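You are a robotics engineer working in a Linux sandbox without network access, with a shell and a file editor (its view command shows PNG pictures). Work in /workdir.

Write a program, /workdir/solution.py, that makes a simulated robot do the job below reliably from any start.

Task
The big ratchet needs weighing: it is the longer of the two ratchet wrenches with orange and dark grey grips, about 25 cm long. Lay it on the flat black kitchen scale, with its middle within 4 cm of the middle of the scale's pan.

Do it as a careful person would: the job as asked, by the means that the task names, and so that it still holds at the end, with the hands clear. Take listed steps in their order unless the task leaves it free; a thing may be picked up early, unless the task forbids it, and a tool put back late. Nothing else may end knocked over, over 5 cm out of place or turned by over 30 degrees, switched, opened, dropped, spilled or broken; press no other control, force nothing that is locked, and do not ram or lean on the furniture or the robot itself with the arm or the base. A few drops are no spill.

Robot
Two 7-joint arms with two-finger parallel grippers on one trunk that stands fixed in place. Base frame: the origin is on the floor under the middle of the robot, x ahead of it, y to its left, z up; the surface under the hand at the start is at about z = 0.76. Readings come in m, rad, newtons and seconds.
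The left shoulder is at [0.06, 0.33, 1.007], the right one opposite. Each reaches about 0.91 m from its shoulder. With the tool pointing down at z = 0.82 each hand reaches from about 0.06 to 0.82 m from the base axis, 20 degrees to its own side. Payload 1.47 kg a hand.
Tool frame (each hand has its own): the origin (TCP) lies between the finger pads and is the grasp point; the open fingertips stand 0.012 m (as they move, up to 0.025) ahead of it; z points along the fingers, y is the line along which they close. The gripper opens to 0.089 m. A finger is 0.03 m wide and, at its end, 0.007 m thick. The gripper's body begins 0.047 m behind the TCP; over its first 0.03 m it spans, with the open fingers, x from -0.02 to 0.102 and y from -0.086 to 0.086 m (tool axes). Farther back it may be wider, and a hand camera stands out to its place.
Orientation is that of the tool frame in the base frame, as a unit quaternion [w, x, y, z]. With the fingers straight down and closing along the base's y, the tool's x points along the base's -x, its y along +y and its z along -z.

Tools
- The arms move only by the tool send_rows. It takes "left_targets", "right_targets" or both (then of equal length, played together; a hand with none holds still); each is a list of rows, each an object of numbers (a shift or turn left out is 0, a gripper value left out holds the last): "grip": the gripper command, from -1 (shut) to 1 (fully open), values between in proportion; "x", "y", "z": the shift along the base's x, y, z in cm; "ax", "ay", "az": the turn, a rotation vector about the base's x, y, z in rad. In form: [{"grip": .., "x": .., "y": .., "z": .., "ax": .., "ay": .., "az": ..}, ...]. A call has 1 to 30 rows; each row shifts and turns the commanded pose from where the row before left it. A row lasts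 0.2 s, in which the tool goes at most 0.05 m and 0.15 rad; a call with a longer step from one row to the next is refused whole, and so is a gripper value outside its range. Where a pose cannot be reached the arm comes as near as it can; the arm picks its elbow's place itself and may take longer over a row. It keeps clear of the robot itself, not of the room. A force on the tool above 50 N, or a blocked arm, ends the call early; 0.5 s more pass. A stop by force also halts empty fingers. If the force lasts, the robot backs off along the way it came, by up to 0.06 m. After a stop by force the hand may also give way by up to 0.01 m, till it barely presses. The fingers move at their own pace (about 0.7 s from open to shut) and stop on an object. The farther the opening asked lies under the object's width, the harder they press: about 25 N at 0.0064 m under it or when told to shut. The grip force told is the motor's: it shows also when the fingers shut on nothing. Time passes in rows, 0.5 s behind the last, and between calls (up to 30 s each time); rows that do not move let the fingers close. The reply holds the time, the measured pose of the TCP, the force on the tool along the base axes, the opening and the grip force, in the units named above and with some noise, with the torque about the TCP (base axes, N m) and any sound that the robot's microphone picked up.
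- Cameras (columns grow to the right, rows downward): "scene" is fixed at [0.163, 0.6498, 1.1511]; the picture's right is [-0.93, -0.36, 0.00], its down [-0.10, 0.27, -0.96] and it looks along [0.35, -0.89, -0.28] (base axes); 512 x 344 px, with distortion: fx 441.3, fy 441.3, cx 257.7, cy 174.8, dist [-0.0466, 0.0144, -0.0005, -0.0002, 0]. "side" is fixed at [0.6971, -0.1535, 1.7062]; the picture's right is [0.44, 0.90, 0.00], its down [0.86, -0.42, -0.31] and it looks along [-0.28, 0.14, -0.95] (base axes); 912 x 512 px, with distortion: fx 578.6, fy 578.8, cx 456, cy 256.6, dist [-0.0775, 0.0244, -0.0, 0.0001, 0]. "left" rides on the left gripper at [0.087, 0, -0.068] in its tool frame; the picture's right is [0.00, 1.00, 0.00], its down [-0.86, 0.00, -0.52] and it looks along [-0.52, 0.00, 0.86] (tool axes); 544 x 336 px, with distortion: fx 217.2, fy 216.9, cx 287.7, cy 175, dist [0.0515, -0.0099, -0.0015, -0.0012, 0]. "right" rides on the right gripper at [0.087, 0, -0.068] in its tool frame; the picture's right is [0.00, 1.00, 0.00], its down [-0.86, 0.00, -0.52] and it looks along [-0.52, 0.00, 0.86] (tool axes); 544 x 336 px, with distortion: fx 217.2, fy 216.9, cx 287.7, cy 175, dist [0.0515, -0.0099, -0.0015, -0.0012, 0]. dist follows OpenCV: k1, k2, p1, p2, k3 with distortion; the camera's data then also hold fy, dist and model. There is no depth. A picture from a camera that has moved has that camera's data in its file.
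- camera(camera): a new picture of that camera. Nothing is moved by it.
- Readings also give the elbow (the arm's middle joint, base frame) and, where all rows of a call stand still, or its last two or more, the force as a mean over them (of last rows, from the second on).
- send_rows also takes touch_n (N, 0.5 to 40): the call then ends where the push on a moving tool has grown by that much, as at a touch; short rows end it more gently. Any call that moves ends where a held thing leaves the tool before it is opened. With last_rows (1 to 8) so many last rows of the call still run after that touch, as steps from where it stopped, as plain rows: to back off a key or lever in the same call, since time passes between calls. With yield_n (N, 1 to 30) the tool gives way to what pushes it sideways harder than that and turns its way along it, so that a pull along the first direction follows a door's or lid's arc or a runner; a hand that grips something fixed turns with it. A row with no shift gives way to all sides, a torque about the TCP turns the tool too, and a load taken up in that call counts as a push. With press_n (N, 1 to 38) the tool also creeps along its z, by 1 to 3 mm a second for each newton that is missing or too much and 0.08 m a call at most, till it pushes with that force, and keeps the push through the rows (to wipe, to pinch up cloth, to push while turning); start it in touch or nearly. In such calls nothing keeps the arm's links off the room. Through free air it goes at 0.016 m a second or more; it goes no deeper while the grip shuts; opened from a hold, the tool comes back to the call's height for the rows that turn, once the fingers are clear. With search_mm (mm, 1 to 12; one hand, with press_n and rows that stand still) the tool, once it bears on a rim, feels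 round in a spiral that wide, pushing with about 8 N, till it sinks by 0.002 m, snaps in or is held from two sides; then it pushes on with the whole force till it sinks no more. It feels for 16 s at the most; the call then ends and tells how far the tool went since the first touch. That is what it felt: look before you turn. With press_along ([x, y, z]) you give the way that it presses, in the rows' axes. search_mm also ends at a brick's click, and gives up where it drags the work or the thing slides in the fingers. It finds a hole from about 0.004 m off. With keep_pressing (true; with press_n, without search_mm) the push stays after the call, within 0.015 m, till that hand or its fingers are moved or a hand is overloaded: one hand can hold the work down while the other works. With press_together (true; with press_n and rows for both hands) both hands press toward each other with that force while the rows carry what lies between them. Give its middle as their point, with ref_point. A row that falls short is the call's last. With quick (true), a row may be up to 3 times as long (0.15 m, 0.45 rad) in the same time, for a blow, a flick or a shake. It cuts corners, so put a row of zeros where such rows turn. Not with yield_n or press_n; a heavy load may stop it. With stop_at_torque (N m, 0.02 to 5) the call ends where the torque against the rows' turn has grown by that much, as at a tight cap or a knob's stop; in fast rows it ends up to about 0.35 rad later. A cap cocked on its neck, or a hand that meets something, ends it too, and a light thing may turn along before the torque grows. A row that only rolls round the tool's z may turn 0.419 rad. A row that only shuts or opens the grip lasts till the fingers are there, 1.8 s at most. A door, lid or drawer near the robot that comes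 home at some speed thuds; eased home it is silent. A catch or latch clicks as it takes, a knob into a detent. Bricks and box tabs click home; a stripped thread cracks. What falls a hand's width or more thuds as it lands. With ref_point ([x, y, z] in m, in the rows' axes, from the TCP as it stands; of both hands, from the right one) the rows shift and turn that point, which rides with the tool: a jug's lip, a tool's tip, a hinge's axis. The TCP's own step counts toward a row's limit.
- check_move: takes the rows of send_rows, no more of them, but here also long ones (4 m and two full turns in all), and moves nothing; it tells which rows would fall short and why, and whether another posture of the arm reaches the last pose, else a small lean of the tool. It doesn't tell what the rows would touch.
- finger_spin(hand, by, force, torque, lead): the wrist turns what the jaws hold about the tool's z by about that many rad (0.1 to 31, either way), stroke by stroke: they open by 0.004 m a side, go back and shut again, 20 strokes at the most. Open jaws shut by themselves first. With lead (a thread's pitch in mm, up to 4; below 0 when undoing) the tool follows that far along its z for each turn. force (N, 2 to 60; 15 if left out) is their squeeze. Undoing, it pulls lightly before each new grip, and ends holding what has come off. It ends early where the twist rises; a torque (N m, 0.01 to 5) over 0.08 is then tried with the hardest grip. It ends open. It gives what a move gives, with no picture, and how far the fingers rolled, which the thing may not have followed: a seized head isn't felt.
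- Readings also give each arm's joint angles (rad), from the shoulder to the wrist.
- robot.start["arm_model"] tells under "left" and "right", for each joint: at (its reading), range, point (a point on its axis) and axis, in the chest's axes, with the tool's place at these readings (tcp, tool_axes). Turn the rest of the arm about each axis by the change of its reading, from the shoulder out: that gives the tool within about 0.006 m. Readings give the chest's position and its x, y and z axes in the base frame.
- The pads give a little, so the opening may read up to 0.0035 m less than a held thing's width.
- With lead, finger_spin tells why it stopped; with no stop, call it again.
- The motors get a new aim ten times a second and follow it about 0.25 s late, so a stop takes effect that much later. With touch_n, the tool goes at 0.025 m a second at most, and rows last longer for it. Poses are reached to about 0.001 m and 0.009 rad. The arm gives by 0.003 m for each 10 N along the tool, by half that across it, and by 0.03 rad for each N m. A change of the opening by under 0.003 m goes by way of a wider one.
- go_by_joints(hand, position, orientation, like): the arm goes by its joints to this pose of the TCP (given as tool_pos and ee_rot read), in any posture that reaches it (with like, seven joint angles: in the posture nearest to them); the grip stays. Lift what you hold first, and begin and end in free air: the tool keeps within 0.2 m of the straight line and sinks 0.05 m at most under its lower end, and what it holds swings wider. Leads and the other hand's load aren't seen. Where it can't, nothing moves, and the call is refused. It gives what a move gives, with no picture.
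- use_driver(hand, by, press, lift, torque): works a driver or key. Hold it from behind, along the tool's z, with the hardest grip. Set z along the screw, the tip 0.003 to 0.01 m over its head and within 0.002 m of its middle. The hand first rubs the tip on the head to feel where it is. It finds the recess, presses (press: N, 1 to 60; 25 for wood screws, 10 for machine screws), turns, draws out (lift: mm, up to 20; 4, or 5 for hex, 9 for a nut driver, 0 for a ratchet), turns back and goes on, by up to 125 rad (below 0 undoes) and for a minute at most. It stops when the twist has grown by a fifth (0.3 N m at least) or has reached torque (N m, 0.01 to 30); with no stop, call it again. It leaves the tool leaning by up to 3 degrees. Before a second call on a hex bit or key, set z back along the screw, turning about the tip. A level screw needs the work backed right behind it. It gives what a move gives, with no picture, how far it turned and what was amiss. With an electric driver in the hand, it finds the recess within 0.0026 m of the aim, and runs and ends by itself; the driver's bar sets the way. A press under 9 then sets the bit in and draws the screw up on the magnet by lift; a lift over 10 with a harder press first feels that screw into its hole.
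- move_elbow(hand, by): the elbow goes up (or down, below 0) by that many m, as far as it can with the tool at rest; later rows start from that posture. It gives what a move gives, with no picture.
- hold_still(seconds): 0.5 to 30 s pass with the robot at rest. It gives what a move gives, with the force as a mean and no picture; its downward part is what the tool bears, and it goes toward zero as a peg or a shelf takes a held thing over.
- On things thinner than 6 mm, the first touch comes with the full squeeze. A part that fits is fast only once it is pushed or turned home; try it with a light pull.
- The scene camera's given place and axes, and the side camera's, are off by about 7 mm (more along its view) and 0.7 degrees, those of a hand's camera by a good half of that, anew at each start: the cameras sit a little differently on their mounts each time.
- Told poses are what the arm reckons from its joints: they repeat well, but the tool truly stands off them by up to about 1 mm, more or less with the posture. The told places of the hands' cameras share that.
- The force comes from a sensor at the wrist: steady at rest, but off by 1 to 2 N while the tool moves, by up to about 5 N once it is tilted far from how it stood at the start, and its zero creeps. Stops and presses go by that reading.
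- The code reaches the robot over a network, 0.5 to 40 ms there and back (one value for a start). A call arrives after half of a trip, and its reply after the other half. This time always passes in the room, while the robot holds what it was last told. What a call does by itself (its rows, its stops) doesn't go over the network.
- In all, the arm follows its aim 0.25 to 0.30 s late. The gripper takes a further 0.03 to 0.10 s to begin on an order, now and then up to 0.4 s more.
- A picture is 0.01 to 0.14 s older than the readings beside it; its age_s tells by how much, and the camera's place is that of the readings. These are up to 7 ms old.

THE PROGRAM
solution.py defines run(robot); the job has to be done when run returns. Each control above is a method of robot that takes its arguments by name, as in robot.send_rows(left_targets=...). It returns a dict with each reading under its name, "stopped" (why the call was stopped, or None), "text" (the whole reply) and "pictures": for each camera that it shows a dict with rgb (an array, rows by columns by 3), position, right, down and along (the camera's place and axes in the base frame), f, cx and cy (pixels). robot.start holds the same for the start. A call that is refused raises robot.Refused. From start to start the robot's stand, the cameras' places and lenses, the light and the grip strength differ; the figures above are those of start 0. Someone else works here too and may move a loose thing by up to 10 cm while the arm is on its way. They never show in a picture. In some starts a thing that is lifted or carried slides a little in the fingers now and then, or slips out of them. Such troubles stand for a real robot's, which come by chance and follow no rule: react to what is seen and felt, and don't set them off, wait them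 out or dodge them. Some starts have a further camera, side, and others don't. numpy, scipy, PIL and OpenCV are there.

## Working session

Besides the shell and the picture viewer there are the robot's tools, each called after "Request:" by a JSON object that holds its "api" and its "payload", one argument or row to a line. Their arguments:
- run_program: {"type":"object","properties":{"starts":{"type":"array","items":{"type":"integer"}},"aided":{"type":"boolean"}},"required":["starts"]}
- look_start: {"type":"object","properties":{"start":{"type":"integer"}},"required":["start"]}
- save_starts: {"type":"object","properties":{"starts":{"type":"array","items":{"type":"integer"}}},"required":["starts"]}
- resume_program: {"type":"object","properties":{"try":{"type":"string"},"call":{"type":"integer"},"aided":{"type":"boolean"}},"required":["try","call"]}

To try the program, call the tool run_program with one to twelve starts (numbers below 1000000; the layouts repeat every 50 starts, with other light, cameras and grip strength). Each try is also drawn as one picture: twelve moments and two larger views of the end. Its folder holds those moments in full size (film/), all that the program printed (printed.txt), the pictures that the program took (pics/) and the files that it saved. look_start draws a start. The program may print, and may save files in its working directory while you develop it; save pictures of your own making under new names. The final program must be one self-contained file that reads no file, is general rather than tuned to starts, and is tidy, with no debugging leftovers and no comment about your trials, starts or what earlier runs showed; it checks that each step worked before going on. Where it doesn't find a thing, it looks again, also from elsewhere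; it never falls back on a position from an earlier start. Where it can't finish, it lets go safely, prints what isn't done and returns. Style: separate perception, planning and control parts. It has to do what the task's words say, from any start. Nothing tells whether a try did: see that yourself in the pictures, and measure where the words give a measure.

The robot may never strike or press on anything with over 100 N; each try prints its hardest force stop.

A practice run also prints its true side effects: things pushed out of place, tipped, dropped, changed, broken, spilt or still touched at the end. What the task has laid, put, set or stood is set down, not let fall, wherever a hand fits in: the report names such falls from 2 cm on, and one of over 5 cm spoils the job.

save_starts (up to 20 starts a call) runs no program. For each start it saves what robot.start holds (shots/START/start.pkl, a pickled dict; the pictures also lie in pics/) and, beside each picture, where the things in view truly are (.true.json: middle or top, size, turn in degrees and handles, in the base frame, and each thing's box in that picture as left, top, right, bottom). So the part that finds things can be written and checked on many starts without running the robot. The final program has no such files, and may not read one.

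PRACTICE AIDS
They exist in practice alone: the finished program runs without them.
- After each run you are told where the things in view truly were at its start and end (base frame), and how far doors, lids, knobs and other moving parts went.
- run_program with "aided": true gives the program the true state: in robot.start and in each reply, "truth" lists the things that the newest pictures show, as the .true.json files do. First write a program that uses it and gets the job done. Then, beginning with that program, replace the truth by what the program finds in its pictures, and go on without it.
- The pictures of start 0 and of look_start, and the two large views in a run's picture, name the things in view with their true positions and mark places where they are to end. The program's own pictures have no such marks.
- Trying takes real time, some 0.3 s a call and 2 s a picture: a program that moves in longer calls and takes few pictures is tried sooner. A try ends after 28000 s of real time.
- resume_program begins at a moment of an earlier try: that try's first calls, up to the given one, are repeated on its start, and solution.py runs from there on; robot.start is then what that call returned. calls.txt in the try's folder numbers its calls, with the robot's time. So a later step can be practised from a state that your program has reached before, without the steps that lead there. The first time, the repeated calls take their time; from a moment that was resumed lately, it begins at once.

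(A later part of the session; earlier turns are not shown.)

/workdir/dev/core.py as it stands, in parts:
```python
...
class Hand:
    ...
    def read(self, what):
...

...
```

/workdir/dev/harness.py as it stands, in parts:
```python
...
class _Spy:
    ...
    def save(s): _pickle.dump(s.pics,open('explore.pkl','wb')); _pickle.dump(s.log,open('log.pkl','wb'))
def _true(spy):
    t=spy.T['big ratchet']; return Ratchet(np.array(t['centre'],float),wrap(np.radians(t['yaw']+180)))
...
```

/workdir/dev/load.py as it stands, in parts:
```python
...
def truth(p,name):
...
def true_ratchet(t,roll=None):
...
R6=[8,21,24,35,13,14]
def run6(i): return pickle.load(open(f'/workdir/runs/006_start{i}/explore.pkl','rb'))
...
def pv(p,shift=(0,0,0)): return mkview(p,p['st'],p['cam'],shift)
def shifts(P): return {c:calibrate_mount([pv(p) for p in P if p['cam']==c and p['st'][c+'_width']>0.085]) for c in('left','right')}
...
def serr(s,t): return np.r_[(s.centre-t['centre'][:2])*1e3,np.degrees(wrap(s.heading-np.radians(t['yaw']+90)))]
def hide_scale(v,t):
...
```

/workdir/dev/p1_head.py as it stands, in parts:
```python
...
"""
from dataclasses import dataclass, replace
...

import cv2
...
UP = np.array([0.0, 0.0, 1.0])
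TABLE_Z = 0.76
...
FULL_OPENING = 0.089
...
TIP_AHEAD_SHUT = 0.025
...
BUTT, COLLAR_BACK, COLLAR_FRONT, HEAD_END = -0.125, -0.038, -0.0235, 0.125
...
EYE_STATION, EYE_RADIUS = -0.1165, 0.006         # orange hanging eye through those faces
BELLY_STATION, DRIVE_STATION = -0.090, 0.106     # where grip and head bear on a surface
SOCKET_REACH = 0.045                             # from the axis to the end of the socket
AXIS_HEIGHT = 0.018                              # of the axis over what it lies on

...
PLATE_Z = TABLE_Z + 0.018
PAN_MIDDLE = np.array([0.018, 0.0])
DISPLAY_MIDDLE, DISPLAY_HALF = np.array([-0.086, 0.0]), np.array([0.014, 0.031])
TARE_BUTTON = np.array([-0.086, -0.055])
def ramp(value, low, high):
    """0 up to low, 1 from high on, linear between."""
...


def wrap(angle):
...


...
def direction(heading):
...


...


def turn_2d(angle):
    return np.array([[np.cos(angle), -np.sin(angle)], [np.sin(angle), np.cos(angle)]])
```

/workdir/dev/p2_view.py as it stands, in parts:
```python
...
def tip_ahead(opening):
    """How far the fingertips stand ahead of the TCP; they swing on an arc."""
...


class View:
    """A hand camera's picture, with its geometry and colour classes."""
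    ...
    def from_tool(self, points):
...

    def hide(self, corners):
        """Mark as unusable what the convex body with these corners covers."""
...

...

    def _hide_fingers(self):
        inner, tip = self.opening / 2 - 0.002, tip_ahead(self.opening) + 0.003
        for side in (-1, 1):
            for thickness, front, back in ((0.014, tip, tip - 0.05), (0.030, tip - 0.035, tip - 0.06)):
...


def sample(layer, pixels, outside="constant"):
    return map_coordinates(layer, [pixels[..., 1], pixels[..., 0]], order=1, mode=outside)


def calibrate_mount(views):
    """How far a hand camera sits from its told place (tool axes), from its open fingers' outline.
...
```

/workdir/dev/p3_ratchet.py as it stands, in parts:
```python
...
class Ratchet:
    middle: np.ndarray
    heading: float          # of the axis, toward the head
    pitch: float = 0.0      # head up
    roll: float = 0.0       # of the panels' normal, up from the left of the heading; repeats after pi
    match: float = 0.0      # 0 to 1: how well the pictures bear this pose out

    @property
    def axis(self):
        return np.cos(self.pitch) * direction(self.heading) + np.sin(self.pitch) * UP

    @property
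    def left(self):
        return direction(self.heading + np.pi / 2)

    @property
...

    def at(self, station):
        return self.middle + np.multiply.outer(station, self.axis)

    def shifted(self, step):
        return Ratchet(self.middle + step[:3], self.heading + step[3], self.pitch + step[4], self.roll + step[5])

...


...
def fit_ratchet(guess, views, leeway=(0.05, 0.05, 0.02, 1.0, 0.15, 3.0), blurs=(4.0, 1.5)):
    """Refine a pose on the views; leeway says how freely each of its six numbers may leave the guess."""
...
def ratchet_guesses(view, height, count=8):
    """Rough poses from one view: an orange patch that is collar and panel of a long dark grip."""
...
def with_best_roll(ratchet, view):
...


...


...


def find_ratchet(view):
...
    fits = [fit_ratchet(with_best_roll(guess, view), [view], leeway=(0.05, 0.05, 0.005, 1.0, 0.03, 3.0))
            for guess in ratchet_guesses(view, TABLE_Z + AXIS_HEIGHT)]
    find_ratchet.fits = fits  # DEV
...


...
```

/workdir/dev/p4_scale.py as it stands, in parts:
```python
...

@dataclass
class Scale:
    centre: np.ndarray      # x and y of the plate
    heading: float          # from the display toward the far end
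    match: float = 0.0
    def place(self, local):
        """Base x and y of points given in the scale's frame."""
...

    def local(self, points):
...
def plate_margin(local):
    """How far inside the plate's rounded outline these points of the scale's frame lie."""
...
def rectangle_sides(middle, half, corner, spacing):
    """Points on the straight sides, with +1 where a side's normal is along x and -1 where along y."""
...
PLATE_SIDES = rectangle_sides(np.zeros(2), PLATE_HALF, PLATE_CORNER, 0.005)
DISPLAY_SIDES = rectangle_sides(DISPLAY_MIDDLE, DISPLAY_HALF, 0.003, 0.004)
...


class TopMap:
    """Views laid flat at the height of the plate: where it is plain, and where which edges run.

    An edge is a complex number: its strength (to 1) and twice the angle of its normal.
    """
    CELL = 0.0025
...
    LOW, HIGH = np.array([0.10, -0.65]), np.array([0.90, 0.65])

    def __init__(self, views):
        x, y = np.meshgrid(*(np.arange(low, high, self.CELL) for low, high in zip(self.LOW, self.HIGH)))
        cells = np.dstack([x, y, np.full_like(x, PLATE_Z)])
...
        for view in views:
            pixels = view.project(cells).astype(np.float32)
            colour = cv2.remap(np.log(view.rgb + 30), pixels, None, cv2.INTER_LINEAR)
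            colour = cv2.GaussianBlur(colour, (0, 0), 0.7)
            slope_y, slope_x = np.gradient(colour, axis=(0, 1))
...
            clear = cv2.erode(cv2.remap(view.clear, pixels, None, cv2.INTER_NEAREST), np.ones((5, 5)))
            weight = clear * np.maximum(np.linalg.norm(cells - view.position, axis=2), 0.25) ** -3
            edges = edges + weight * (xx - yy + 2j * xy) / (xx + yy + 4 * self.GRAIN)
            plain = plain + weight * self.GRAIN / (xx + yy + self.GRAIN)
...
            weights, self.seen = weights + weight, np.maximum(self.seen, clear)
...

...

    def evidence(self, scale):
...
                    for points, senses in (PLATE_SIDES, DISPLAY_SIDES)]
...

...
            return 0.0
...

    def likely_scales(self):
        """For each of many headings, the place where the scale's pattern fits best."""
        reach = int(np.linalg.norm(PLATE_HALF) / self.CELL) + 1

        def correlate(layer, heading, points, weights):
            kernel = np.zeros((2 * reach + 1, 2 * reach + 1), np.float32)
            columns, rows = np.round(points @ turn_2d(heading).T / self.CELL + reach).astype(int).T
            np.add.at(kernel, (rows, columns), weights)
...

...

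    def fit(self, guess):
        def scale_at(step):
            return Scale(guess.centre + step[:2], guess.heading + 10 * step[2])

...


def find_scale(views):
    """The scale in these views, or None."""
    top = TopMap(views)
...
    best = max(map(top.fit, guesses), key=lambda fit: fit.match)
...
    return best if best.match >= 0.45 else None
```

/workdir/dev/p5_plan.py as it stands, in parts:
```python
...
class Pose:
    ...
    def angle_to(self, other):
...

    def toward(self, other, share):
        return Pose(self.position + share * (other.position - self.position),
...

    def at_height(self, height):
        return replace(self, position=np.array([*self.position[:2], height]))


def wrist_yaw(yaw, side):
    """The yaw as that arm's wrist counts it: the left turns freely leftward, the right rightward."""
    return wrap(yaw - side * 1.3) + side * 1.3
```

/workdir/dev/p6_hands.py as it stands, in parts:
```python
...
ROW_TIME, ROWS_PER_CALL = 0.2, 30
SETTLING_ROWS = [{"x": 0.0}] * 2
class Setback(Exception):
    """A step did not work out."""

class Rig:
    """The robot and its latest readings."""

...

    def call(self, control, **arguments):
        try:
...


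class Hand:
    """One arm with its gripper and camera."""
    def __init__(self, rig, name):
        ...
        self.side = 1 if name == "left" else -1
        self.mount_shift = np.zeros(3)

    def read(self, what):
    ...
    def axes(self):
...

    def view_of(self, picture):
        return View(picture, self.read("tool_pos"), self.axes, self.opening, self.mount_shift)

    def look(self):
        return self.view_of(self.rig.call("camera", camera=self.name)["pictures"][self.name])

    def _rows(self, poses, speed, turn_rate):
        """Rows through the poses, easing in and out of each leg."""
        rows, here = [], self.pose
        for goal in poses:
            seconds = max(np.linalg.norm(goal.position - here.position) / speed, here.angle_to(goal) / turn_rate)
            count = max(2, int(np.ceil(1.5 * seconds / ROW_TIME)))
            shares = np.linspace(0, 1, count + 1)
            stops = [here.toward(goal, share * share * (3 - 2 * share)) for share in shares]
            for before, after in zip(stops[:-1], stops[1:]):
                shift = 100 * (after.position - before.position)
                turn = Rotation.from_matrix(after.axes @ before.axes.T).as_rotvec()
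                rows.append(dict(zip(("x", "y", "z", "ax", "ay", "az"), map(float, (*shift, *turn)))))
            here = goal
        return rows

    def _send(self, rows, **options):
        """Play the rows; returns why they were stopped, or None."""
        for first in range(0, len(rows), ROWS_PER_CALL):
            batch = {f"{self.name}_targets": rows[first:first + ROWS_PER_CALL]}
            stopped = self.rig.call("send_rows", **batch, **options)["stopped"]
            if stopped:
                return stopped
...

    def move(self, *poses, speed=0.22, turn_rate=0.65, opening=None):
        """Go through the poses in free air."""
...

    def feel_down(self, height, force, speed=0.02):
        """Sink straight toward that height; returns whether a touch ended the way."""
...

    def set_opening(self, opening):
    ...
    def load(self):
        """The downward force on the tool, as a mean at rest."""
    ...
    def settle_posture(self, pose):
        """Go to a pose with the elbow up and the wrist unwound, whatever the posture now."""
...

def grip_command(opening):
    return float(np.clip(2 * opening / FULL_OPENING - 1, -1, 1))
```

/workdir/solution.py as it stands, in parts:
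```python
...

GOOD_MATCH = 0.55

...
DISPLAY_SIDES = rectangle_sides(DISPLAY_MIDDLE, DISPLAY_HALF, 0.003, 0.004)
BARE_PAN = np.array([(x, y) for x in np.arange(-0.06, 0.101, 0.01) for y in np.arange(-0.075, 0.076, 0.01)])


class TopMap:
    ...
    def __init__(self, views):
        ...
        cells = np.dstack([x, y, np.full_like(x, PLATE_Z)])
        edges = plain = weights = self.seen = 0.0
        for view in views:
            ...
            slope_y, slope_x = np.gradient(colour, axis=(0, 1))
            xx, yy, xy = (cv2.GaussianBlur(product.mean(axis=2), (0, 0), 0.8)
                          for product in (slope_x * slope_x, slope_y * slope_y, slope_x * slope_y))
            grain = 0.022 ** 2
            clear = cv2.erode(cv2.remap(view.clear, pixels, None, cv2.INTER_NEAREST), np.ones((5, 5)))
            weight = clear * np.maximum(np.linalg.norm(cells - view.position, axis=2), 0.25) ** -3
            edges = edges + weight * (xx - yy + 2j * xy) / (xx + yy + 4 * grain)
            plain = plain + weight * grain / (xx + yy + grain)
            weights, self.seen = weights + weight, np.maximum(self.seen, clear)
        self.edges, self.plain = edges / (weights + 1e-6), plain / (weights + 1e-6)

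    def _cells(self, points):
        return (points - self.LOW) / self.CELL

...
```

```bash
cd /workdir/dev; export OMP_NUM_THREADS=1 OPENBLAS_NUM_THREADS=1; python - <<'EOF'
s=open('p4_scale.py').read()
s=s.replace('''BARE_PAN = np.array([(x, y) for x in np.arange(-0.06, 0.101, 0.01) for y in np.arange(-0.075, 0.076, 0.01)])
''','''DISPLAY_FACE = rectangle_sides(DISPLAY_MIDDLE, DISPLAY_HALF - 0.004, 0.0, 0.004)[0]
DISPLAY_SURROUND = rectangle_sides(DISPLAY_MIDDLE, DISPLAY_HALF + 0.005, 0.0, 0.004)[0]
BARE_PAN = np.array(list(product(np.arange(-0.06, 0.101, 0.01), np.arange(-0.075, 0.076, 0.01))))
''')
s=s.replace("edges = plain = weights = self.seen = 0.0","edges = plain = shade = weights = self.seen = 0.0")
s=s.replace("""            xx, yy, xy = (cv2.GaussianBlur(product.mean(axis=2), (0, 0), 0.8)
                          for product in (slope_x * slope_x, slope_y * slope_y, slope_x * slope_y))
            grain = 0.022 ** 2
""","""            xx, yy, xy = (cv2.GaussianBlur(moment.mean(axis=2), (0, 0), 0.8)
                          for moment in (slope_x * slope_x, slope_y * slope_y, slope_x * slope_y))
""")
s=s.replace("4 * grain","4 * self.GRAIN").replace("weight * grain / (xx + yy + grain)","weight * self.GRAIN / (xx + yy + self.GRAIN)")
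s=s.replace("    CELL = 0.0025\n","    CELL = 0.0025\n    GRAIN = 0.022 ** 2      # squared change of log colour per cell that still counts as plain\n")
s=s.replace("""            weights, self.seen =""","""            shade = shade + weight * colour[..., 1]
            weights, self.seen =""")
s=s.replace("self.edges, self.plain = edges / (weights + 1e-6), plain / (weights + 1e-6)","self.edges, self.plain, self.shade = (layer / (weights + 1e-6) for layer in (edges, plain, shade))")
a=s.index("    def _cells"); b=s.index("    def likely_scales")
s=s[:a]+'''    def _read(self, layer, scale, local):
        return sample(layer, (scale.place(local) - self.LOW) / self.CELL)

    def evidence(self, scale):
        """Means over the plate's outline, the display's outline and the bare pan; unseen points count 0."""
        outlines = [np.mean(senses * (self._read(self.edges, scale, points) * np.exp(-2j * scale.heading)).real)
                    for points, senses in (PLATE_SIDES, DISPLAY_SIDES)]
        return np.array([*outlines, self._read(self.plain, scale, BARE_PAN).mean()])

    def match(self, scale):
        """0 to 1: how well the parts in sight bear out a plain plate with a pale display."""
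        sight = [self._read(self.seen, scale, points).mean() for points in (PLATE_SIDES[0], DISPLAY_SIDES[0], BARE_PAN)]
        face, surround = (self._read(self.shade, scale, points)[self._read(self.seen, scale, points) > 0.99]
                          for points in (DISPLAY_FACE, DISPLAY_SURROUND))
        if min(len(face), len(surround)) < 8:
            return 0.0
        shown = np.maximum(self.evidence(scale), 0) / np.maximum(sight, 0.4)
        return float(np.prod(shown) ** (1 / 3) * ramp(np.median(face) - np.median(surround), 0.05, 0.35))

'''+s[b:]
a=s.index("    def fit(self")
s=s[:a]+'''    def fit(self, guess):
        def scale_at(step):
            return Scale(guess.centre + step[:2], guess.heading + 10 * step[2])

        options = {"initial_simplex": np.vstack([np.zeros(3), 0.002 * np.eye(3)]), "xatol": 1e-4, "fatol": 1e-3}
        scale = scale_at(minimize(lambda step: -self.evidence(scale_at(step)) @ (1.0, 0.6, 0.3), np.zeros(3),
                                  method="Nelder-Mead", options=options).x)
        return replace(scale, match=self.match(scale))


def find_scale(views):
    """The scale in these views, or None."""
    top = TopMap(views)
    guesses = sorted(top.likely_scales(), key=lambda guess: -guess.match)[:12]
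    best = max(map(top.fit, guesses), key=lambda fit: fit.match)
    find_scale.best = best  # DEV
    return best if best.match >= 0.45 else None


'''
open('p4_scale.py','w').write(s)

s=open('p1_head.py').read()
s=s.replace("from dataclasses import dataclass, replace\n","from dataclasses import dataclass, replace\nfrom itertools import product\n")
s=s.replace('''def turn_2d(angle):''','''def box(xs, ys, zs):
    return np.array(list(product(xs, ys, zs)))


def turn_2d(angle):''')
s=s.replace("AXIS_HEIGHT = 0.018 ","AXIS_HEIGHT = 0.018 ")
open('p1_head.py','w').write(s)

s=open('p2_view.py').read()
a=s.index("    def _hide_fingers"); b=s.index("def sample")
s=s[:a]+'''    def hide_other_gripper(self, tcp, tool_axes):
        for part in (box((-0.02, 0.02), (-0.06, 0.06), (0.025, -0.05)),
                     box((-0.04, 0.11), (-0.09, 0.09), (-0.045, -0.25))):
            self.hide(tcp + part @ tool_axes.T)

    def _hide_fingers(self):
        inner, tip = self.opening / 2 - 0.002, tip_ahead(self.opening) + 0.003
        for side in (-1, 1):
            for thickness, front, back in ((0.014, tip, tip - 0.05), (0.030, tip - 0.035, tip - 0.06)):
                self.hide(self.from_tool(box((-0.018, 0.019), (side * inner, side * (inner + thickness)),
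                                             (front, back))))


'''+s[b:]
open('p2_view.py','w').write(s)

s=open('p3_ratchet.py').read()
a=s.index("    @property\n    def socket_side"); b=s.index("    def at(self")
s=s[:a]+'''    @property
    def underside(self):
        """The height of its lowest point."""
        return self.at(np.array([BELLY_STATION, DRIVE_STATION]))[:, 2].min() - AXIS_HEIGHT

'''+s[b:]
s=s.replace('''    def shifted(self, step):
        return Ratchet(self.middle + step[:3], self.heading + step[3], self.pitch + step[4], self.roll + step[5])
''','''    def shifted(self, step):
        return Ratchet(self.middle + step[:3], self.heading + step[3], self.pitch + step[4], self.roll + step[5])

    def hide_in(self, view):
        for part in (box((BUTT, HEAD_END), (-0.018, 0.018), (-0.015, 0.015)),
                     box((DRIVE_STATION - 0.02, HEAD_END), (-SOCKET_REACH, SOCKET_REACH), (-0.015, 0.015))):
            view.hide(self.middle + part @ np.array([self.axis, self.left, UP]))
''')
a=s.index("GOOD_MATCH = ")
s=s[:a]+'''FAIR_MATCH, SURE_MATCH = 0.5, 0.65


def best_of(finds):
    return max(filter(None, finds), key=lambda find: find.match, default=None)


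def find_ratchet(view):
    """The big ratchet in one view, or None. A single distant view tells its height only roughly."""
    fits = [fit_ratchet(with_best_roll(guess, view), [view], leeway=(0.05, 0.05, 0.005, 1.0, 0.03, 3.0))
            for guess in ratchet_guesses(view, TABLE_Z + AXIS_HEIGHT)]
    find_ratchet.fits = fits  # DEV
    return best_of(fit for fit in fits if fit.match >= FAIR_MATCH)


def follow_ratchet(expected, view):
    """The ratchet near its expected pose in one close view, or None."""
    fit = fit_ratchet(expected, [view], leeway=(0.01, 0.01, 0.005, 0.2, 0.03, 1.0), blurs=(8.0, 4.0, 1.5))
    return fit if fit.match >= FAIR_MATCH else None


'''
open('p3_ratchet.py','w').write(s)
EOF
cat > t12.py <<'EOF'
from load import *
import collections
R=collections.defaultdict(list)
for i in R6:
    P=run6(i); sh=shifts(P); t=truth(P[5],'kitchen scale')
    for js in ([2,3],[5],[12],[18],[19],[18,19],[20,21]):
        V=[pv(P[j],sh[P[j]['cam']]) for j in js]
        for j,v in zip(js,V):
            if j>=18:
                r=true_ratchet(truth(P[19 if j<20 else 20],'big ratchet')); r.hide_in(v)
                if P[j]['cam']=='right': o=pv(P[j-1]); v.hide_other_gripper(o.tcp,o.tool_axes)
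        find_scale(V); s=find_scale.best
        find_scale([hide_scale(v,t) for v in V])
        R[str(js)].append(np.r_[serr(s,t),s.match,find_scale.best.match])
for k,L in R.items():
    L=np.array(L); print(k,'err',np.abs(L[:,:3]).max(0).round(1),'match',L[:,3].round(2),'false',L[:,4].round(2))
EOF
python t12.py
```

```text
[2, 3] err [5.  1.2 0.9] match [0.74 0.74 0.77 0.74 0.71 0.71] false [0.   0.43 0.   0.   0.   0.  ]
[5] err [4.7 7.4 2. ] match [0.72 0.7  0.74 0.76 0.73 0.68] false [0.35 0.32 0.32 0.3  0.29 0.35]
[12] err [4.8 4.2 1.8] match [0.69 0.8  0.79 0.7  0.7  0.69] false [0.24 0.28 0.2  0.31 0.3  0.15]
[18] err [2.6 1.  2.6] match [0.61 0.62 0.6  0.68 0.63 0.59] false [0.1  0.22 0.2  0.18 0.01 0.  ]
[19] err [3.  6.1 1.5] match [0.65 0.63 0.64 0.65 0.67 0.63] false [0.35 0.26 0.31 0.28 0.26 0.27]
[18, 19] err [3.2 1.  1.4] match [0.68 0.7  0.67 0.73 0.7  0.66] false [0.35 0.26 0.28 0.28 0.26 0.27]
[20, 21] err [2.5 0.6 0.4] match [0.72 0.72 0.73 0.74 0.73 0.66] false [0.34 0.26 0.28 0.27 0.27 0.27]
```

```bash
cd /workdir/dev; export OMP_NUM_THREADS=1 OPENBLAS_NUM_THREADS=1; sed -i 's/return best if best.match >= 0.45 else None/return best if best.match >= FAIR_MATCH else None/' p4_scale.py
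python - <<'EOF'
s=open('p5_plan.py').read()
s=s.replace('''

@dataclass
class Pose:''','''
# Where a hand looks over the bench from: x, y to its own side, z and pitch.
LOOKOUTS = ((0.33, 0.20, 1.02, 0.45), (0.48, 0.18, 1.00, 0.20), (0.38, 0.36, 1.08, 0.20),
            (0.55, 0.16, 1.04, 0.10), (0.38, 0.16, 0.96, 0.25))
# Grasps of the shaft, the best balanced first: the station, and the opening on the way down.
GRASPS = ((0.008, 0.033), (0.020, 0.028), (-0.002, 0.028))
TIPS_UNDER_AXIS, TIPS_OVER_TABLE = 0.0155, 0.0025
HOVER = 0.06                # of the hand over its place of grasp or release
CARRY_CLEARANCE = 0.024     # of the ratchet over the plate; low, so that a slip does no harm
LAY_OFF_MIDDLE = 0.020      # how far from the pan's middle the ratchet's middle may be aimed
KEEP_OFF_MIDDLE = 0.032     # and how far from there it may be seen to lie


@dataclass
class Pose:''',1)
s=s.replace('''    def toward(self, other, share):''','''    def is_near(self, other):
        return np.linalg.norm(other.position - self.position) < 0.006 and self.angle_to(other) < 0.05

    def toward(self, other, share):''')
s=s.replace('''        return replace(self, position=np.array([*self.position[:2], height]))
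''','''        return replace(self, position=np.array([*self.position[:2], height]))

    def moved(self, shift):
        return replace(self, position=self.position + shift)
''')
s=s.rstrip('\n')+'''


def lookout_pose(lookout, side):
    x, y, z, pitch = lookout
    return Pose(np.array([x, side * y, z]), pitch=pitch)


def watch_poses(scale, ratchet, side):
    """Places from which the idle hand sees the scale, out of the carrying hand's way."""
    y = side * max(side * scale.centre[1], side * ratchet.middle[1])
    return [Pose(np.array([scale.centre[0] + ahead, y + side * aside, z]), pitch=0.3, roll=-0.2 * side)
            for ahead, aside, z in ((0.03, 0.25, 1.04), (0.10, 0.30, 1.12), (-0.02, 0.30, 1.00))]


def stereo_poses(ratchet, side):
    """Two close views of the grip, a little to either side."""
    return [Pose(ratchet.at(-0.045) + aside * ratchet.left + 0.125 * UP, wrist_yaw(ratchet.heading, side))
            for aside in (0.05 * side, -0.04 * side)]


def grasp_pose(ratchet, station, side):
    """Across the shaft, as deep as the fingertips may go, with the camera over the grip."""
    point = ratchet.at(station)
    tips = max(point[2] - TIPS_UNDER_AXIS, TABLE_Z + TIPS_OVER_TABLE)
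    return Pose(point, wrist_yaw(ratchet.heading, side)).at_height(tips + TIP_AHEAD_SHUT)


def carried(ratchet, before, after):
    """Where a held ratchet is once the upright hand has gone from one pose to another."""
    turn = after.yaw - before.yaw
    offset = Rotation.from_euler("z", turn).apply(ratchet.middle - before.position)
    return replace(ratchet, middle=after.position + offset, heading=wrap(ratchet.heading + turn))


def at_carry_height(pose, held):
    return pose.moved((PLATE_Z + CARRY_CLEARANCE - held.underside) * UP)


def drawn_out_pose(pose, held, scale):
    """Back along the ratchet's own line, out from among its neighbours, till abreast of the scale."""
    ahead = direction(held.heading)
    way = np.clip((held.middle[:2] - scale.pan_middle) @ ahead[:2] - 0.03, 0.0, 0.25)
    return pose.moved(-way * ahead)


def bearing_margin(middle, heading):
    """How far inside the plate grip and head bear, whichever way the socket points (scale's frame)."""
    bearings = np.array([(BELLY_STATION, 0.0), (DRIVE_STATION, 0.0),
                         (DRIVE_STATION - 0.005, 0.025), (DRIVE_STATION - 0.005, -0.025)])
    return plate_margin(middle[..., None, :] + bearings @ turn_2d(heading).T).min(axis=-1)


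def tare_clearance(middle, heading):
    """How far the ratchet's axis or socket lies from the tare button (scale's frame)."""
    along, across = np.moveaxis((TARE_BUTTON - middle) @ turn_2d(heading), -1, 0)
    return np.minimum(np.hypot(along - np.clip(along, BUTT, HEAD_END), across),
                      np.hypot(along - DRIVE_STATION, across - np.clip(across, -SOCKET_REACH, SOCKET_REACH)))


def laying_poses(scale, held, pose, side):
    """Hand poses over the scale, the best first. The ratchet outspans the pan, so it goes aslant."""
    offsets = np.array(list(product(np.linspace(-LAY_OFF_MIDDLE, LAY_OFF_MIDDLE, 21), repeat=2)))
    offsets = offsets[np.linalg.norm(offsets, axis=1) <= LAY_OFF_MIDDLE]
    middles, options = PAN_MIDDLE + offsets, []
    for heading in np.radians(np.arange(-180, 180, 5)):
        margins = np.where(tare_clearance(middles, heading) > 0.04, bearing_margin(middles, heading), -1.0)
        merits = margins - 0.2 * np.linalg.norm(offsets, axis=1)
        best = merits.argmax()
        if margins[best] > 0.002:
            turned = replace(pose, yaw=wrist_yaw(pose.yaw + scale.heading + heading - held.heading, side))
            shift = scale.place(middles[best]) - carried(held, pose, turned).middle[:2]
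            options.append((0.005 * pose.angle_to(turned) - merits[best], turned.moved(np.append(shift, 0.0))))
    return [option for _, option in sorted(options, key=lambda option: option[0])]


def lies_on_scale(ratchet, scale):
    """Whether it rests level on the plate alone, well within the asked distance of the pan's middle."""
    bearings = scale.local(ratchet.at(np.array([BELLY_STATION, DRIVE_STATION])))
    return (np.linalg.norm(ratchet.middle[:2] - scale.pan_middle) < KEEP_OFF_MIDDLE
            and abs(ratchet.middle[2] - AXIS_HEIGHT - PLATE_Z) < 0.008 and abs(ratchet.pitch) < 0.06
            and plate_margin(bearings).min() > -0.003)


'''
open('p5_plan.py','w').write(s)

s=open('p6_hands.py').read()
s=s.replace("        self.mount_shift = np.zeros(3)\n","        self.mount_shift, self._finger_views = np.zeros(3), []\n")
a=s.index("    def view_of"); b=s.index("    def _send")
s=s[:a]+'''    def look(self):
        """A new view. The first few with open fingers also calibrate the camera's mount."""
        picture = self.rig.call("camera", camera=self.name)["pictures"][self.name]
        state = picture, self.read("tool_pos"), self.axes, self.opening
        if len(self._finger_views) < 4 and self.opening > FULL_OPENING - 0.001:
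            self._finger_views.append(View(*state))
            self.mount_shift = calibrate_mount(self._finger_views)
        return View(*state, self.mount_shift)

    def _rows(self, poses, speed, turn_rate=0.65):
        """Rows through the poses, easing in and out of each leg."""
        stops = [self.pose]
        for goal in poses:
            here = stops[-1]
            seconds = max(np.linalg.norm(goal.position - here.position) / speed, here.angle_to(goal) / turn_rate)
            count = max(2, int(np.ceil(1.5 * seconds / ROW_TIME)))
            stops += [here.toward(goal, share * share * (3 - 2 * share)) for share in np.arange(1, count + 1) / count]
        return [row_between(before, after) for before, after in zip(stops[:-1], stops[1:])]

    def can_reach(self, pose):
        reply = self.rig.call("check_move", **{f"{self.name}_targets": [row_between(self.pose, pose)]})
        return "fall short" not in reply["text"]

'''+s[b:]
a=s.index("    def move(self"); b=s.index("    def feel_down")
s=s[:a]+'''    def move(self, *poses, speed=0.22, opening=None):
        """Go through the poses in free air."""
        rows = self._rows(poses, speed)
        if opening is not None:
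            rows[0]["grip"] = grip_command(opening)
        stopped = self._send(rows + SETTLING_ROWS)
        if stopped:
            raise Setback(f"the {self.name} hand was stopped ({stopped})")
        if not self.pose.is_near(poses[-1]):
            raise Setback(f"the {self.name} hand fell short of its pose")

    def travel(self, goal, opening=FULL_OPENING):
        """Go there with empty fingers, crossing over at the greater of the two heights."""
        here = self.pose
        rise = goal.position[2] - here.position[2]
        corner = here.moved(rise * UP) if rise > 0 else goal.moved(-rise * UP)
        self.move(*([corner] if abs(rise) > 0.03 else []), goal, opening=opening)

'''+s[b:]
s=s.replace('''def grip_command(opening):
    return float(np.clip(2 * opening / FULL_OPENING - 1, -1, 1))
''','')
s=s.replace('''class Rig:''','''def grip_command(opening):
    return float(np.clip(2 * opening / FULL_OPENING - 1, -1, 1))


def row_between(before, after):
    shift = 100 * (after.position - before.position)
    turn = Rotation.from_matrix(after.axes @ before.axes.T).as_rotvec()
    return dict(zip(("x", "y", "z", "ax", "ay", "az"), map(float, (*shift, *turn))))


class Rig:''')
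s=s.rstrip('\n')+'\n\n\n'
open('p6_hands.py','w').write(s)
EOF
cat > p7_job.py <<'EOF'
# ---------------------------------------------------------------------------
# Control: the job
# ---------------------------------------------------------------------------

ATTEMPTS = 6
SHAFT_OPENINGS = (0.009, 0.021)     # what the fingers may read when shut on the shaft
LEAST_WEIGHT = 3.5                  # the big ratchet weighs about 6 N
RELEASE_OPENING = 0.04
CARRY_SPEED = 0.15


class Job:
    def __init__(self, robot):
        rig = Rig(robot)
        self.hands = [Hand(rig, "left"), Hand(rig, "right")]
        self.carrier, self.watcher = self.hands
        self.blocked_grasps = 0
        self.trail = []     # the carrier's poses since the grasp, while it holds something

    def attempt(self):
        """Do the job from the bench as it now is; raises Setback where a step fails."""
        for hand in self.hands:
            hand.look()
            hand.settle_posture(lookout_pose(LOOKOUTS[0], hand.side))
        scale, ratchet = self.survey()
        self.share_roles(scale, ratchet)
        self.watcher.travel(watch_poses(scale, ratchet, self.watcher.side)[0])
        ratchet, _ = self.sight(ratchet)
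        if not lies_on_scale(ratchet, scale):
            held = self.pick_up(ratchet)
            held, scale = self.carry(held, scale)
            ratchet, views = self.sight(self.set_down(held))
            scale = self.watch_scale(scale, ratchet, views)
            if not lies_on_scale(ratchet, scale):
                raise Setback("the ratchet does not lie well on the scale")
        self.carrier.travel(lookout_pose(LOOKOUTS[0], self.carrier.side))
        return np.linalg.norm(ratchet.middle[:2] - scale.pan_middle)

    def survey(self):
        """Look over the bench, from more and more places, till both things are found."""
        scale = ratchet = None
        for lookout in LOOKOUTS:
            for hand in self.hands:
                hand.travel(lookout_pose(lookout, hand.side))
            views = [hand.look() for hand in self.hands]
            scale = scale or find_scale(views)
            ratchet = best_of([ratchet, *map(find_ratchet, views)])
            if scale and ratchet and ratchet.match >= SURE_MATCH:
                break
        if not (scale and ratchet):
            raise Setback(f"the {'big ratchet' if scale else 'scale'} was not found")
        return scale, ratchet

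    def share_roles(self, scale, ratchet):
        """The hand on the ratchet's side of the scale carries it, unless only the other reaches it."""
        side = 1 if ratchet.middle[1] >= scale.centre[1] else -1
        for carrier, watcher in (self.hands[::side], self.hands[::-side]):
            watcher.travel(watch_poses(scale, ratchet, watcher.side)[0])
            if carrier.can_reach(grasp_pose(ratchet, GRASPS[0][0], carrier.side)):
                self.carrier, self.watcher = carrier, watcher
                return
        raise Setback("the big ratchet is out of reach")

    def sight(self, rough):
        """The ratchet's pose from two close views, and those views."""
        views = []
        for pose in stereo_poses(rough, self.carrier.side):
            self.carrier.travel(pose)
            views.append(self.carrier.look())
        found = best_of(map(find_ratchet, views))
        ratchet = found and fit_ratchet(found, views)
        if not ratchet or ratchet.match < FAIR_MATCH:
            raise Setback("close views do not show the big ratchet in one place")
        return ratchet, views

    def watch_scale(self, scale, ratchet, carrier_views):
        """Find the scale anew with both cameras; failing that, the watcher looks from elsewhere."""
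        for view in carrier_views:
            ratchet.hide_in(view)
        for pose in watch_poses(scale, ratchet, self.watcher.side):
            if not self.watcher.pose.is_near(pose):
                self.watcher.travel(pose)
            view = self.watcher.look()
            view.hide_other_gripper(self.carrier.pose.position, self.carrier.axes)
            ratchet.hide_in(view)
            found = find_scale([view, *carrier_views])
            if found:
                return found
        raise Setback("the scale is no longer seen")

    def pick_up(self, ratchet):
        """Take the ratchet by its shaft and lift it; returns its pose in the air."""
        hand = self.carrier
        station, opening = GRASPS[self.blocked_grasps % len(GRASPS)]
        for _ in range(4):
            hand.travel(grasp_pose(ratchet, station, hand.side).moved(HOVER * UP), opening)
            view = hand.look()
            ratchet = follow_ratchet(ratchet, view) or find_ratchet(view)
            if not ratchet:
                raise Setback("the ratchet is no longer under the hand")
            grasp = grasp_pose(ratchet, station, hand.side)
            if hand.pose.is_near(grasp.moved(HOVER * UP)):
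                break
        else:
            raise Setback("the hand did not get in line with the ratchet")
        hand.move(grasp.moved(HOVER * UP))
        empty_load = hand.load()

        if hand.feel_down(grasp.position[2], force=4.0):
            hand.move(hand.pose.moved(0.002 * UP))
            if hand.pose.position[2] > grasp.position[2] + 0.008:
                self.blocked_grasps += 1
                raise Setback("a finger met something beside the shaft")
        between = follow_ratchet(ratchet, hand.look())
        if not between or np.linalg.norm((between.at(station) - ratchet.at(station))[:2]) > 0.008:
            raise Setback("the shaft is not between the fingers")

        hand.set_opening(0.0)
        if not self.holds_shaft():
            self.blocked_grasps += 1
            raise Setback("the fingers did not shut on the shaft")
        self.trail = [hand.pose]
        held = self.take_along(between, at_carry_height(hand.pose, between), speed=0.08)
        if hand.load() - empty_load < LEAST_WEIGHT:
            raise Setback("what was lifted is too light for the big ratchet")
        return held

    def holds_shaft(self):
        return SHAFT_OPENINGS[0] < self.carrier.opening < SHAFT_OPENINGS[1]

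    def take_along(self, held, goal, speed=CARRY_SPEED):
        """Move the held ratchet; returns its new pose."""
        before = self.carrier.pose
        self.trail.append(goal)
        self.carrier.move(goal, speed=speed)
        if not self.holds_shaft():
            raise Setback("the ratchet slipped out of the fingers")
        return carried(held, before, self.carrier.pose)

    def carry(self, held, scale):
        """Bring the ratchet over the pan, making up for a slide in the fingers or a shift of the scale."""
        hand = self.carrier
        held = self.take_along(held, drawn_out_pose(hand.pose, held, scale))
        for _ in range(5):
            view = hand.look()
            held = follow_ratchet(held, view) or held
            if held.underside < PLATE_Z + CARRY_CLEARANCE / 2:
                held = self.take_along(held, at_carry_height(hand.pose, held))
            scale = self.watch_scale(scale, held, [view])
            goal = next(filter(hand.can_reach, laying_poses(scale, held, hand.pose, hand.side)), None)
            if goal is None:
                raise Setback("the scale is out of reach")
            if hand.pose.is_near(goal):
                return held, scale
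            held = self.take_along(held, goal)
        raise Setback("the ratchet did not come to rest over the pan")

    def set_down(self, held):
        """Lower the ratchet till the plate bears it, and let go; returns where it was left."""
        hand, above = self.carrier, self.carrier.pose
        contact = above.position[2] - (held.underside - PLATE_Z)
        if not hand.feel_down(contact - 0.010, force=3.0) or hand.pose.position[2] > contact + 0.010:
            raise Setback("the plate was not felt where it was seen")
        laid = carried(held, above, hand.pose)
        self.release()
        return laid

    def release(self):
        self.trail = []
        self.carrier.set_opening(RELEASE_OPENING)
        self.carrier.move(self.carrier.pose.moved(HOVER * UP), speed=0.1)

    def let_go_safely(self):
        """After a setback: put back what is still held, and raise the hand clear of the bench."""
        hand = self.carrier
        if self.trail:
            with suppress(Setback):
                hand.load()
                if self.holds_shaft():
                    hand.move(*self.trail[:0:-1], speed=CARRY_SPEED)
            with suppress(Setback):
                if self.holds_shaft():
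                    hand.feel_down(TABLE_Z + TIP_AHEAD_SHUT, force=3.0)
        with suppress(Setback):
            if hand.opening < SHAFT_OPENINGS[1] or self.trail:
                self.release()
            hand.move(hand.pose.at_height(max(hand.pose.position[2], LOOKOUTS[-1][2])), speed=0.12)
        with suppress(Setback):
            hand.set_opening(FULL_OPENING)


def run(robot):
    job = Job(robot)
    for _ in range(ATTEMPTS):
        try:
            off_middle = job.attempt()
        except Setback as setback:
            print(f"Setback: {setback}.")
            job.let_go_safely()
        else:
            print(f"Done: the big ratchet lies on the scale, {100 * off_middle:.1f} cm from the middle of the pan.")
            return
    print("Not done: the big ratchet was not seen to lie on the middle of the scale.")
EOF
sed -i 's/^from dataclasses import dataclass, replace/from contextlib import suppress\nfrom dataclasses import dataclass, replace/' p1_head.py
python - <<'EOF'
from load import *
s=Scale(np.array([0.37,-0.16]),0.0); held=Ratchet(np.array([0.42,0.05,0.82]),-0.05); p=Pose(held.at(0.008)+0.01*UP,-0.05)
for o in laying_poses(s,held,p,1):
    c=carried(held,p,o); m=s.local(c.middle); print(np.degrees(o.yaw).round(),m,bearing_margin(m,c.heading).round(4),plate_margin(s.local(c.at(np.array([BELLY_STATION,DRIVE_STATION])))),tare_clearance(m,c.heading).round(3),np.linalg.norm(m-PAN_MIDDLE).round(3))
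EOF
```

```text
-35.0 [0.    0.008] 0.0129 [0.025 0.023] 0.101 0.02
-40.0 [0.002 0.012] 0.0129 [0.015 0.027] 0.108 0.02
-30.0 [-0.002  0.   ] 0.012 [0.03 0.02] 0.09 0.02
150.0 [ 0.012 -0.008] 0.0201 [0.02 0.03] 0.063 0.01
-25.0 [-0.002  0.   ] 0.0099 [0.026 0.016] 0.085 0.02
145.0 [ 0.016 -0.014] 0.0194 [0.019 0.038] 0.066 0.014
-20.0 [-0.002  0.   ] 0.0085 [0.023 0.012] 0.08 0.02
-10.0 [-0.002  0.   ] 0.0076 [0.019 0.008] 0.069 0.02
-15.0 [-0.002  0.   ] 0.008 [0.021 0.01 ] 0.075 0.02
155.0 [0.01 0.  ] 0.0179 [0.018 0.024] 0.062 0.008
-5.0 [-0.002  0.   ] 0.0064 [0.018 0.006] 0.062 0.02
0.0 [-0.002  0.   ] 0.006 [0.018 0.006] 0.055 0.02
5.0 [-0.002  0.   ] 0.0064 [0.018 0.006] 0.047 0.02
-45.0 [0.012 0.012] 0.0079 [0.009 0.022] 0.117 0.013
10.0 [0.    0.002] 0.0056 [0.021 0.006] 0.041 0.018
45.0 [ 0.014 -0.012] 0.0069 [0.009 0.021] 0.04 0.013
160.0 [0.01 0.  ] 0.0154 [0.015 0.02 ] 0.053 0.008
15.0 [0.002 0.01 ] 0.004 [0.025 0.006] 0.04 0.019
140.0 [ 0.018 -0.012] 0.0129 [0.015 0.029] 0.077 0.012
165.0 [0.008 0.   ] 0.014 [0.015 0.016] 0.044 0.01
-50.0 [0.018 0.012] 0.0036 [0.004 0.016] 0.123 0.012
50.0 [ 0.018 -0.012] 0.0036 [0.004 0.016] 0.052 0.012
170.0 [0.008 0.008] 0.0134 [0.013 0.014] 0.041 0.013
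135.0 [ 0.018 -0.012] 0.0079 [0.009 0.022] 0.086 0.012
130.0 [ 0.018 -0.012] 0.0036 [0.004 0.016] 0.095 0.012
```

```bash
cd /workdir/dev; export OMP_NUM_THREADS=1 OPENBLAS_NUM_THREADS=1; python - <<'EOF'
s=open('p1_head.py').read()
s=s.replace("BELLY_STATION, DRIVE_STATION = -0.090, 0.106","BELLY_STATION, DRIVE_STATION = -0.085, 0.106")
s=s.replace("PAN_MIDDLE = np.array([0.018, 0.0])","PAN_MIDDLE, PAN_NEAR_EDGE = np.array([0.018, 0.0]), -0.074")
open('p1_head.py','w').write(s)
s=open('p5_plan.py').read()
s=s.replace('''"""How far inside the plate grip and head bear''','''"""How far inside the pan grip and head bear''')
s=s.replace('''    return plate_margin(middle[..., None, :] + bearings @ turn_2d(heading).T).min(axis=-1)
''','''    points = middle[..., None, :] + bearings @ turn_2d(heading).T
    return np.minimum(plate_margin(points), points[..., 0] - PAN_NEAR_EDGE).min(axis=-1)
''')
open('p5_plan.py','w').write(s)
EOF
python - <<'EOF'
from load import *
s=Scale(np.array([0.37,-0.16]),0.0); held=Ratchet(np.array([0.42,0.05,0.82]),-0.05); p=Pose(held.at(0.008)+0.01*UP,-0.05)
for o in laying_poses(s,held,p,1)[:8]:
    c=carried(held,p,o); m=s.local(c.middle); print(np.degrees(o.yaw).round(),m,bearing_margin(m,c.heading).round(4),plate_margin(s.local(c.at(np.array([BELLY_STATION,DRIVE_STATION])))),tare_clearance(m,c.heading).round(3),np.linalg.norm(m-PAN_MIDDLE).round(3))
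EOF
python - <<'EOF'
s=open('/workdir/dev/harness.py').read()
s=s[:s.index("def _true(spy)")]
s+='''_real_run=run
_notes=[]
def _e(spy,r):
    t=spy.T.get('big ratchet')
    if not t or r is None: return 'none' if r is None else 'm%.2f'%r.match
    h=np.radians(t['yaw']+180); d=r.middle-np.array(t['centre'])
    return 'err s%+.0f l%+.0f z%+.0f h%+.1f p%+.1f m%.2f'%(d@direction(h)*1e3,d@direction(h+np.pi/2)*1e3,d[2]*1e3,np.degrees(wrap(r.heading-h)),np.degrees(r.pitch),r.match)
def _es(spy,s):
    t=spy.T.get('kitchen scale')
    if not t or s is None: return 'none' if s is None else 'm%.2f'%s.match
    return 'err x%+.0f y%+.0f h%+.1f m%.2f'%(*((s.centre-t['centre'][:2])*1e3),np.degrees(wrap(s.heading-np.radians(t['yaw']+90))),s.match)
def run(robot):
    spy=_Spy(robot); G=globals()
    def watch(name,fmt):
        f=G[name]
        def g(*a,**k):
            r=f(*a,**k); _notes.append('%5.1f #%d %s %s %s'%(spy.st['time_s'],len(spy.pics)-1,spy.tag,name,fmt(spy,r))); return r
        G[name]=g
    for n in('find_ratchet','follow_ratchet'): watch(n,_e)
    watch('find_scale',_es)
    for n in('survey','share_roles','sight','pick_up','carry','set_down','let_go_safely'):
        def mk(n,f):
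            def g(self,*a,**k):
                spy.tag=n; spy.job=self; r=f(self,*a,**k)
                _notes.append('%5.1f %s done %s %s w%.4f z%.4f %s'%(spy.st['time_s'],n,self.carrier.name,_e(spy,r[0]) if n=='sight' else '',self.carrier.opening,self.carrier.pose.position[2],np.round(self.carrier.mount_shift*1e3,1))); return r
            return g
        setattr(Job,n,mk(n,getattr(Job,n)))
    if '_inject' in G: _inject(spy)
    try: _real_run(spy)
    finally: spy.save(); open('notes.txt','w').write('\\n'.join(_notes)+'\\n')
'''
open('/workdir/dev/harness2.py','w').write(s)
EOF
cat p[0-9]_*.py harness2.py > ../solution.py
```

```text
-40.0 [0.004 0.012] 0.0126 [0.018 0.025] 0.109 0.018
-45.0 [0.01  0.014] 0.0099 [0.011 0.024] 0.117 0.016
-35.0 [0.004 0.002] 0.0084 [0.034 0.019] 0.098 0.014
45.0 [ 0.012 -0.014] 0.0089 [0.011 0.023] 0.04 0.015
-30.0 [0.006 0.   ] 0.004 [0.042 0.012] 0.094 0.012
-50.0 [0.018 0.014] 0.0056 [0.006 0.018] 0.124 0.014
50.0 [ 0.018 -0.014] 0.0056 [0.006 0.018] 0.053 0.014
140.0 [ 0.032 -0.012] 0.0126 [0.013 0.029] 0.077 0.018
```

Request:
{"api": "run_program", "payload": {
  "starts": [0],
  "aided": true
}}

```text
start 0: the program ran to its end; ended at 72 s after 49 calls; force stops 0; side effects: none; picture: runs/008_start0/film.png
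truly, at the start (base frame, m): big ratchet middle [0.663, 0.056, 0.778], turned 177.0 degrees; kitchen scale pan top [0.388, -0.16, 0.778], turned -90.0 degrees; bit case catch middle [0.606, -0.205, 0.785], turned to -0.0 degrees (shut 0.0, open 25.0); kitchen scale middle [0.37, -0.16, 0.769], turned -90.0 degrees; spinner handle middle [0.585, 0.156, 0.772], turned 100.0 degrees; kitchen scale tare button middle [0.284, -0.215, 0.779], slid to -0.0 (shut 0.0, open 0.002); bit case lid middle [0.632, -0.148, 0.772], turned to 180.0 degrees (shut 0.0, open 180.0); long spline bit middle [0.568, -0.022, 0.774], turned -102.0 degrees; long spline bit middle [0.583, -0.025, 0.774], turned -102.0 degrees; worn sealing ring middle [0.592, 0.222, 0.769], turned -90.0 degrees; reducer cover middle [0.596, 0.221, 0.766], turned -90.0 degrees; small ratchet middle [0.649, 0.104, 0.771], turned -164.0 degrees; long hex bit middle [0.598, -0.027, 0.774], turned -102.0 degrees; long hex bit middle [0.614, -0.031, 0.774], turned -102.0 degrees; small socket middle [0.667, 0.169, 0.766], turned 100.0 degrees; cover bolt middle [0.75, -0.336, 0.818], turned -90.0 degrees
truly, at the end (base frame, m): big ratchet middle [0.372, -0.146, 0.796], turned 140.0 degrees; kitchen scale pan top [0.388, -0.16, 0.778], turned -90.0 degrees; large socket middle [0.435, -0.235, 0.793], turned 140.0 degrees; big ratchet drive middle [0.443, -0.226, 0.796], turned to 0.0 degrees (shut 0.0, open 360.0); big ratchet release button middle [0.46, -0.205, 0.801], slid to -0.0 (shut 0.0, open 0.003); big ratchet reverse lever middle [0.442, -0.187, 0.8], turned to 25.0 degrees (shut -25.0, open 25.0); loose bolt middle [0.537, -0.537, 0.768], turned 68.0 degrees; spinner handle middle [0.585, 0.156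, 0.772], turned 100.0 degrees; loose bolt middle [0.53, -0.563, 0.768], turned -21.0 degrees; kitchen scale tare button middle [0.284, -0.215, 0.779], slid to -0.0 (shut 0.0, open 0.002); loose bolt middle [0.586, -0.538, 0.768], turned -86.0 degrees; loose bolt middle [0.562, -0.573, 0.768], turned 13.0 degrees; bolt tray middle [0.56, -0.58, 0.77], turned -88.0 degrees; worn sealing ring middle [0.592, 0.222, 0.769], turned -90.0 degrees; kitchen scale middle [0.37, -0.16, 0.769], turned -90.0 degrees; reducer cover middle [0.596, 0.221, 0.766], turned -90.0 degrees
truly, parts that move: bit case catch turns from 0 (shut) to 25 (open) degrees: -0 at the start, -0 to -0 on the way, -0 at the end; kitchen scale tare button slides from 0 (shut) to 2 (open) mm: -0 at the start, -0 to -0 on the way, -0 at the end; bit case lid turns from 0 (shut) to 180 (open) degrees: 180 at the start, 180 to 180 on the way, 180 at the end; pressure screw turns from 0 (shut) to 720 (open) degrees: 0 at the start, 0 to 0 on the way, 0 at the end; small ratchet reverse lever turns from -25 (shut) to 25 (open) degrees: 25 at the start, 25 to 25 on the way, 25 at the end; big ratchet reverse lever turns from -25 (shut) to 25 (open) degrees: 25 at the start, 25 to 25 on the way, 25 at the end; small ratchet release button slides from 0 (shut) to 3 (open) mm: -0 at the start, -0 to -0 on the way, -0 at the end; small ratchet drive turns from 0 (shut) to 360 (open) degrees: 0 at the start, 0 to 0 on the way, 0 at the end
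Done: the big ratchet lies on the scale, 2.0 cm from the middle of the pan.
```

```bash
cd /workdir/dev; cat ../runs/008_start0/notes.txt; python sheet.py ../runs/008_start0/explore.pkl 5 0.68
```

```text
 12.1 #5 survey find_scale err x-2 y+2 h+0.0 m0.77
 12.1 #5 survey find_ratchet none
 12.1 #5 survey find_ratchet none
 18.8 #7 survey find_ratchet err s-7 l+3 z+7 h-0.3 p+1.1 m0.83
 18.8 #7 survey find_ratchet none
 18.8 survey done left  w0.0888 z1.0007 [-0.4  0.8  6.8]
 24.2 share_roles done left  w0.0888 z1.0006 [-0.4  0.8  6.8]
 30.4 #9 sight find_ratchet err s-2 l+1 z+2 h-0.2 p+0.9 m0.84
 30.4 #9 sight find_ratchet err s-0 l-0 z-0 h+0.9 p+0.7 m0.80
 30.4 sight done left err s+0 l+0 z+2 h+0.4 p+4.5 m0.81 w0.0888 z0.9083 [-0.4  0.4  6.8]
 35.0 #10 pick_up follow_ratchet err s+1 l-0 z+3 h+0.4 p+4.2 m0.87
 41.3 #11 pick_up follow_ratchet err s+0 l-1 z+2 h+0.5 p+3.2 m0.85
 45.8 pick_up done left  w0.0160 z0.8336 [-0.4  0.4  6.8]
 49.1 #12 carry follow_ratchet err s+2 l-1 z+1 h+0.5 p+3.6 m0.83
 49.1 #13 carry find_scale err x-2 y+1 h+0.0 m0.74
 54.2 #14 carry follow_ratchet err s+0 l+0 z+1 h+0.2 p+3.0 m0.83
 54.2 #15 carry find_scale err x-2 y+0 h-0.7 m0.69
 54.2 carry done left  w0.0160 z0.8345 [-0.4  0.4  6.8]
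 61.7 set_down done left  w0.0396 z0.8683 [-0.4  0.4  6.8]
 65.4 #17 sight find_ratchet err s-0 l-1 z-2 h-0.8 p+0.3 m0.82
 65.4 #17 sight find_ratchet err s+1 l+0 z-4 h-0.3 p-0.4 m0.78
 65.4 sight done left err s-0 l-0 z+1 h-0.6 p+3.1 m0.80 w0.0884 z0.9195 [-0.4  0.4  6.8]
 65.4 #18 sight find_scale err x-2 y+0 h+0.0 m0.70
```

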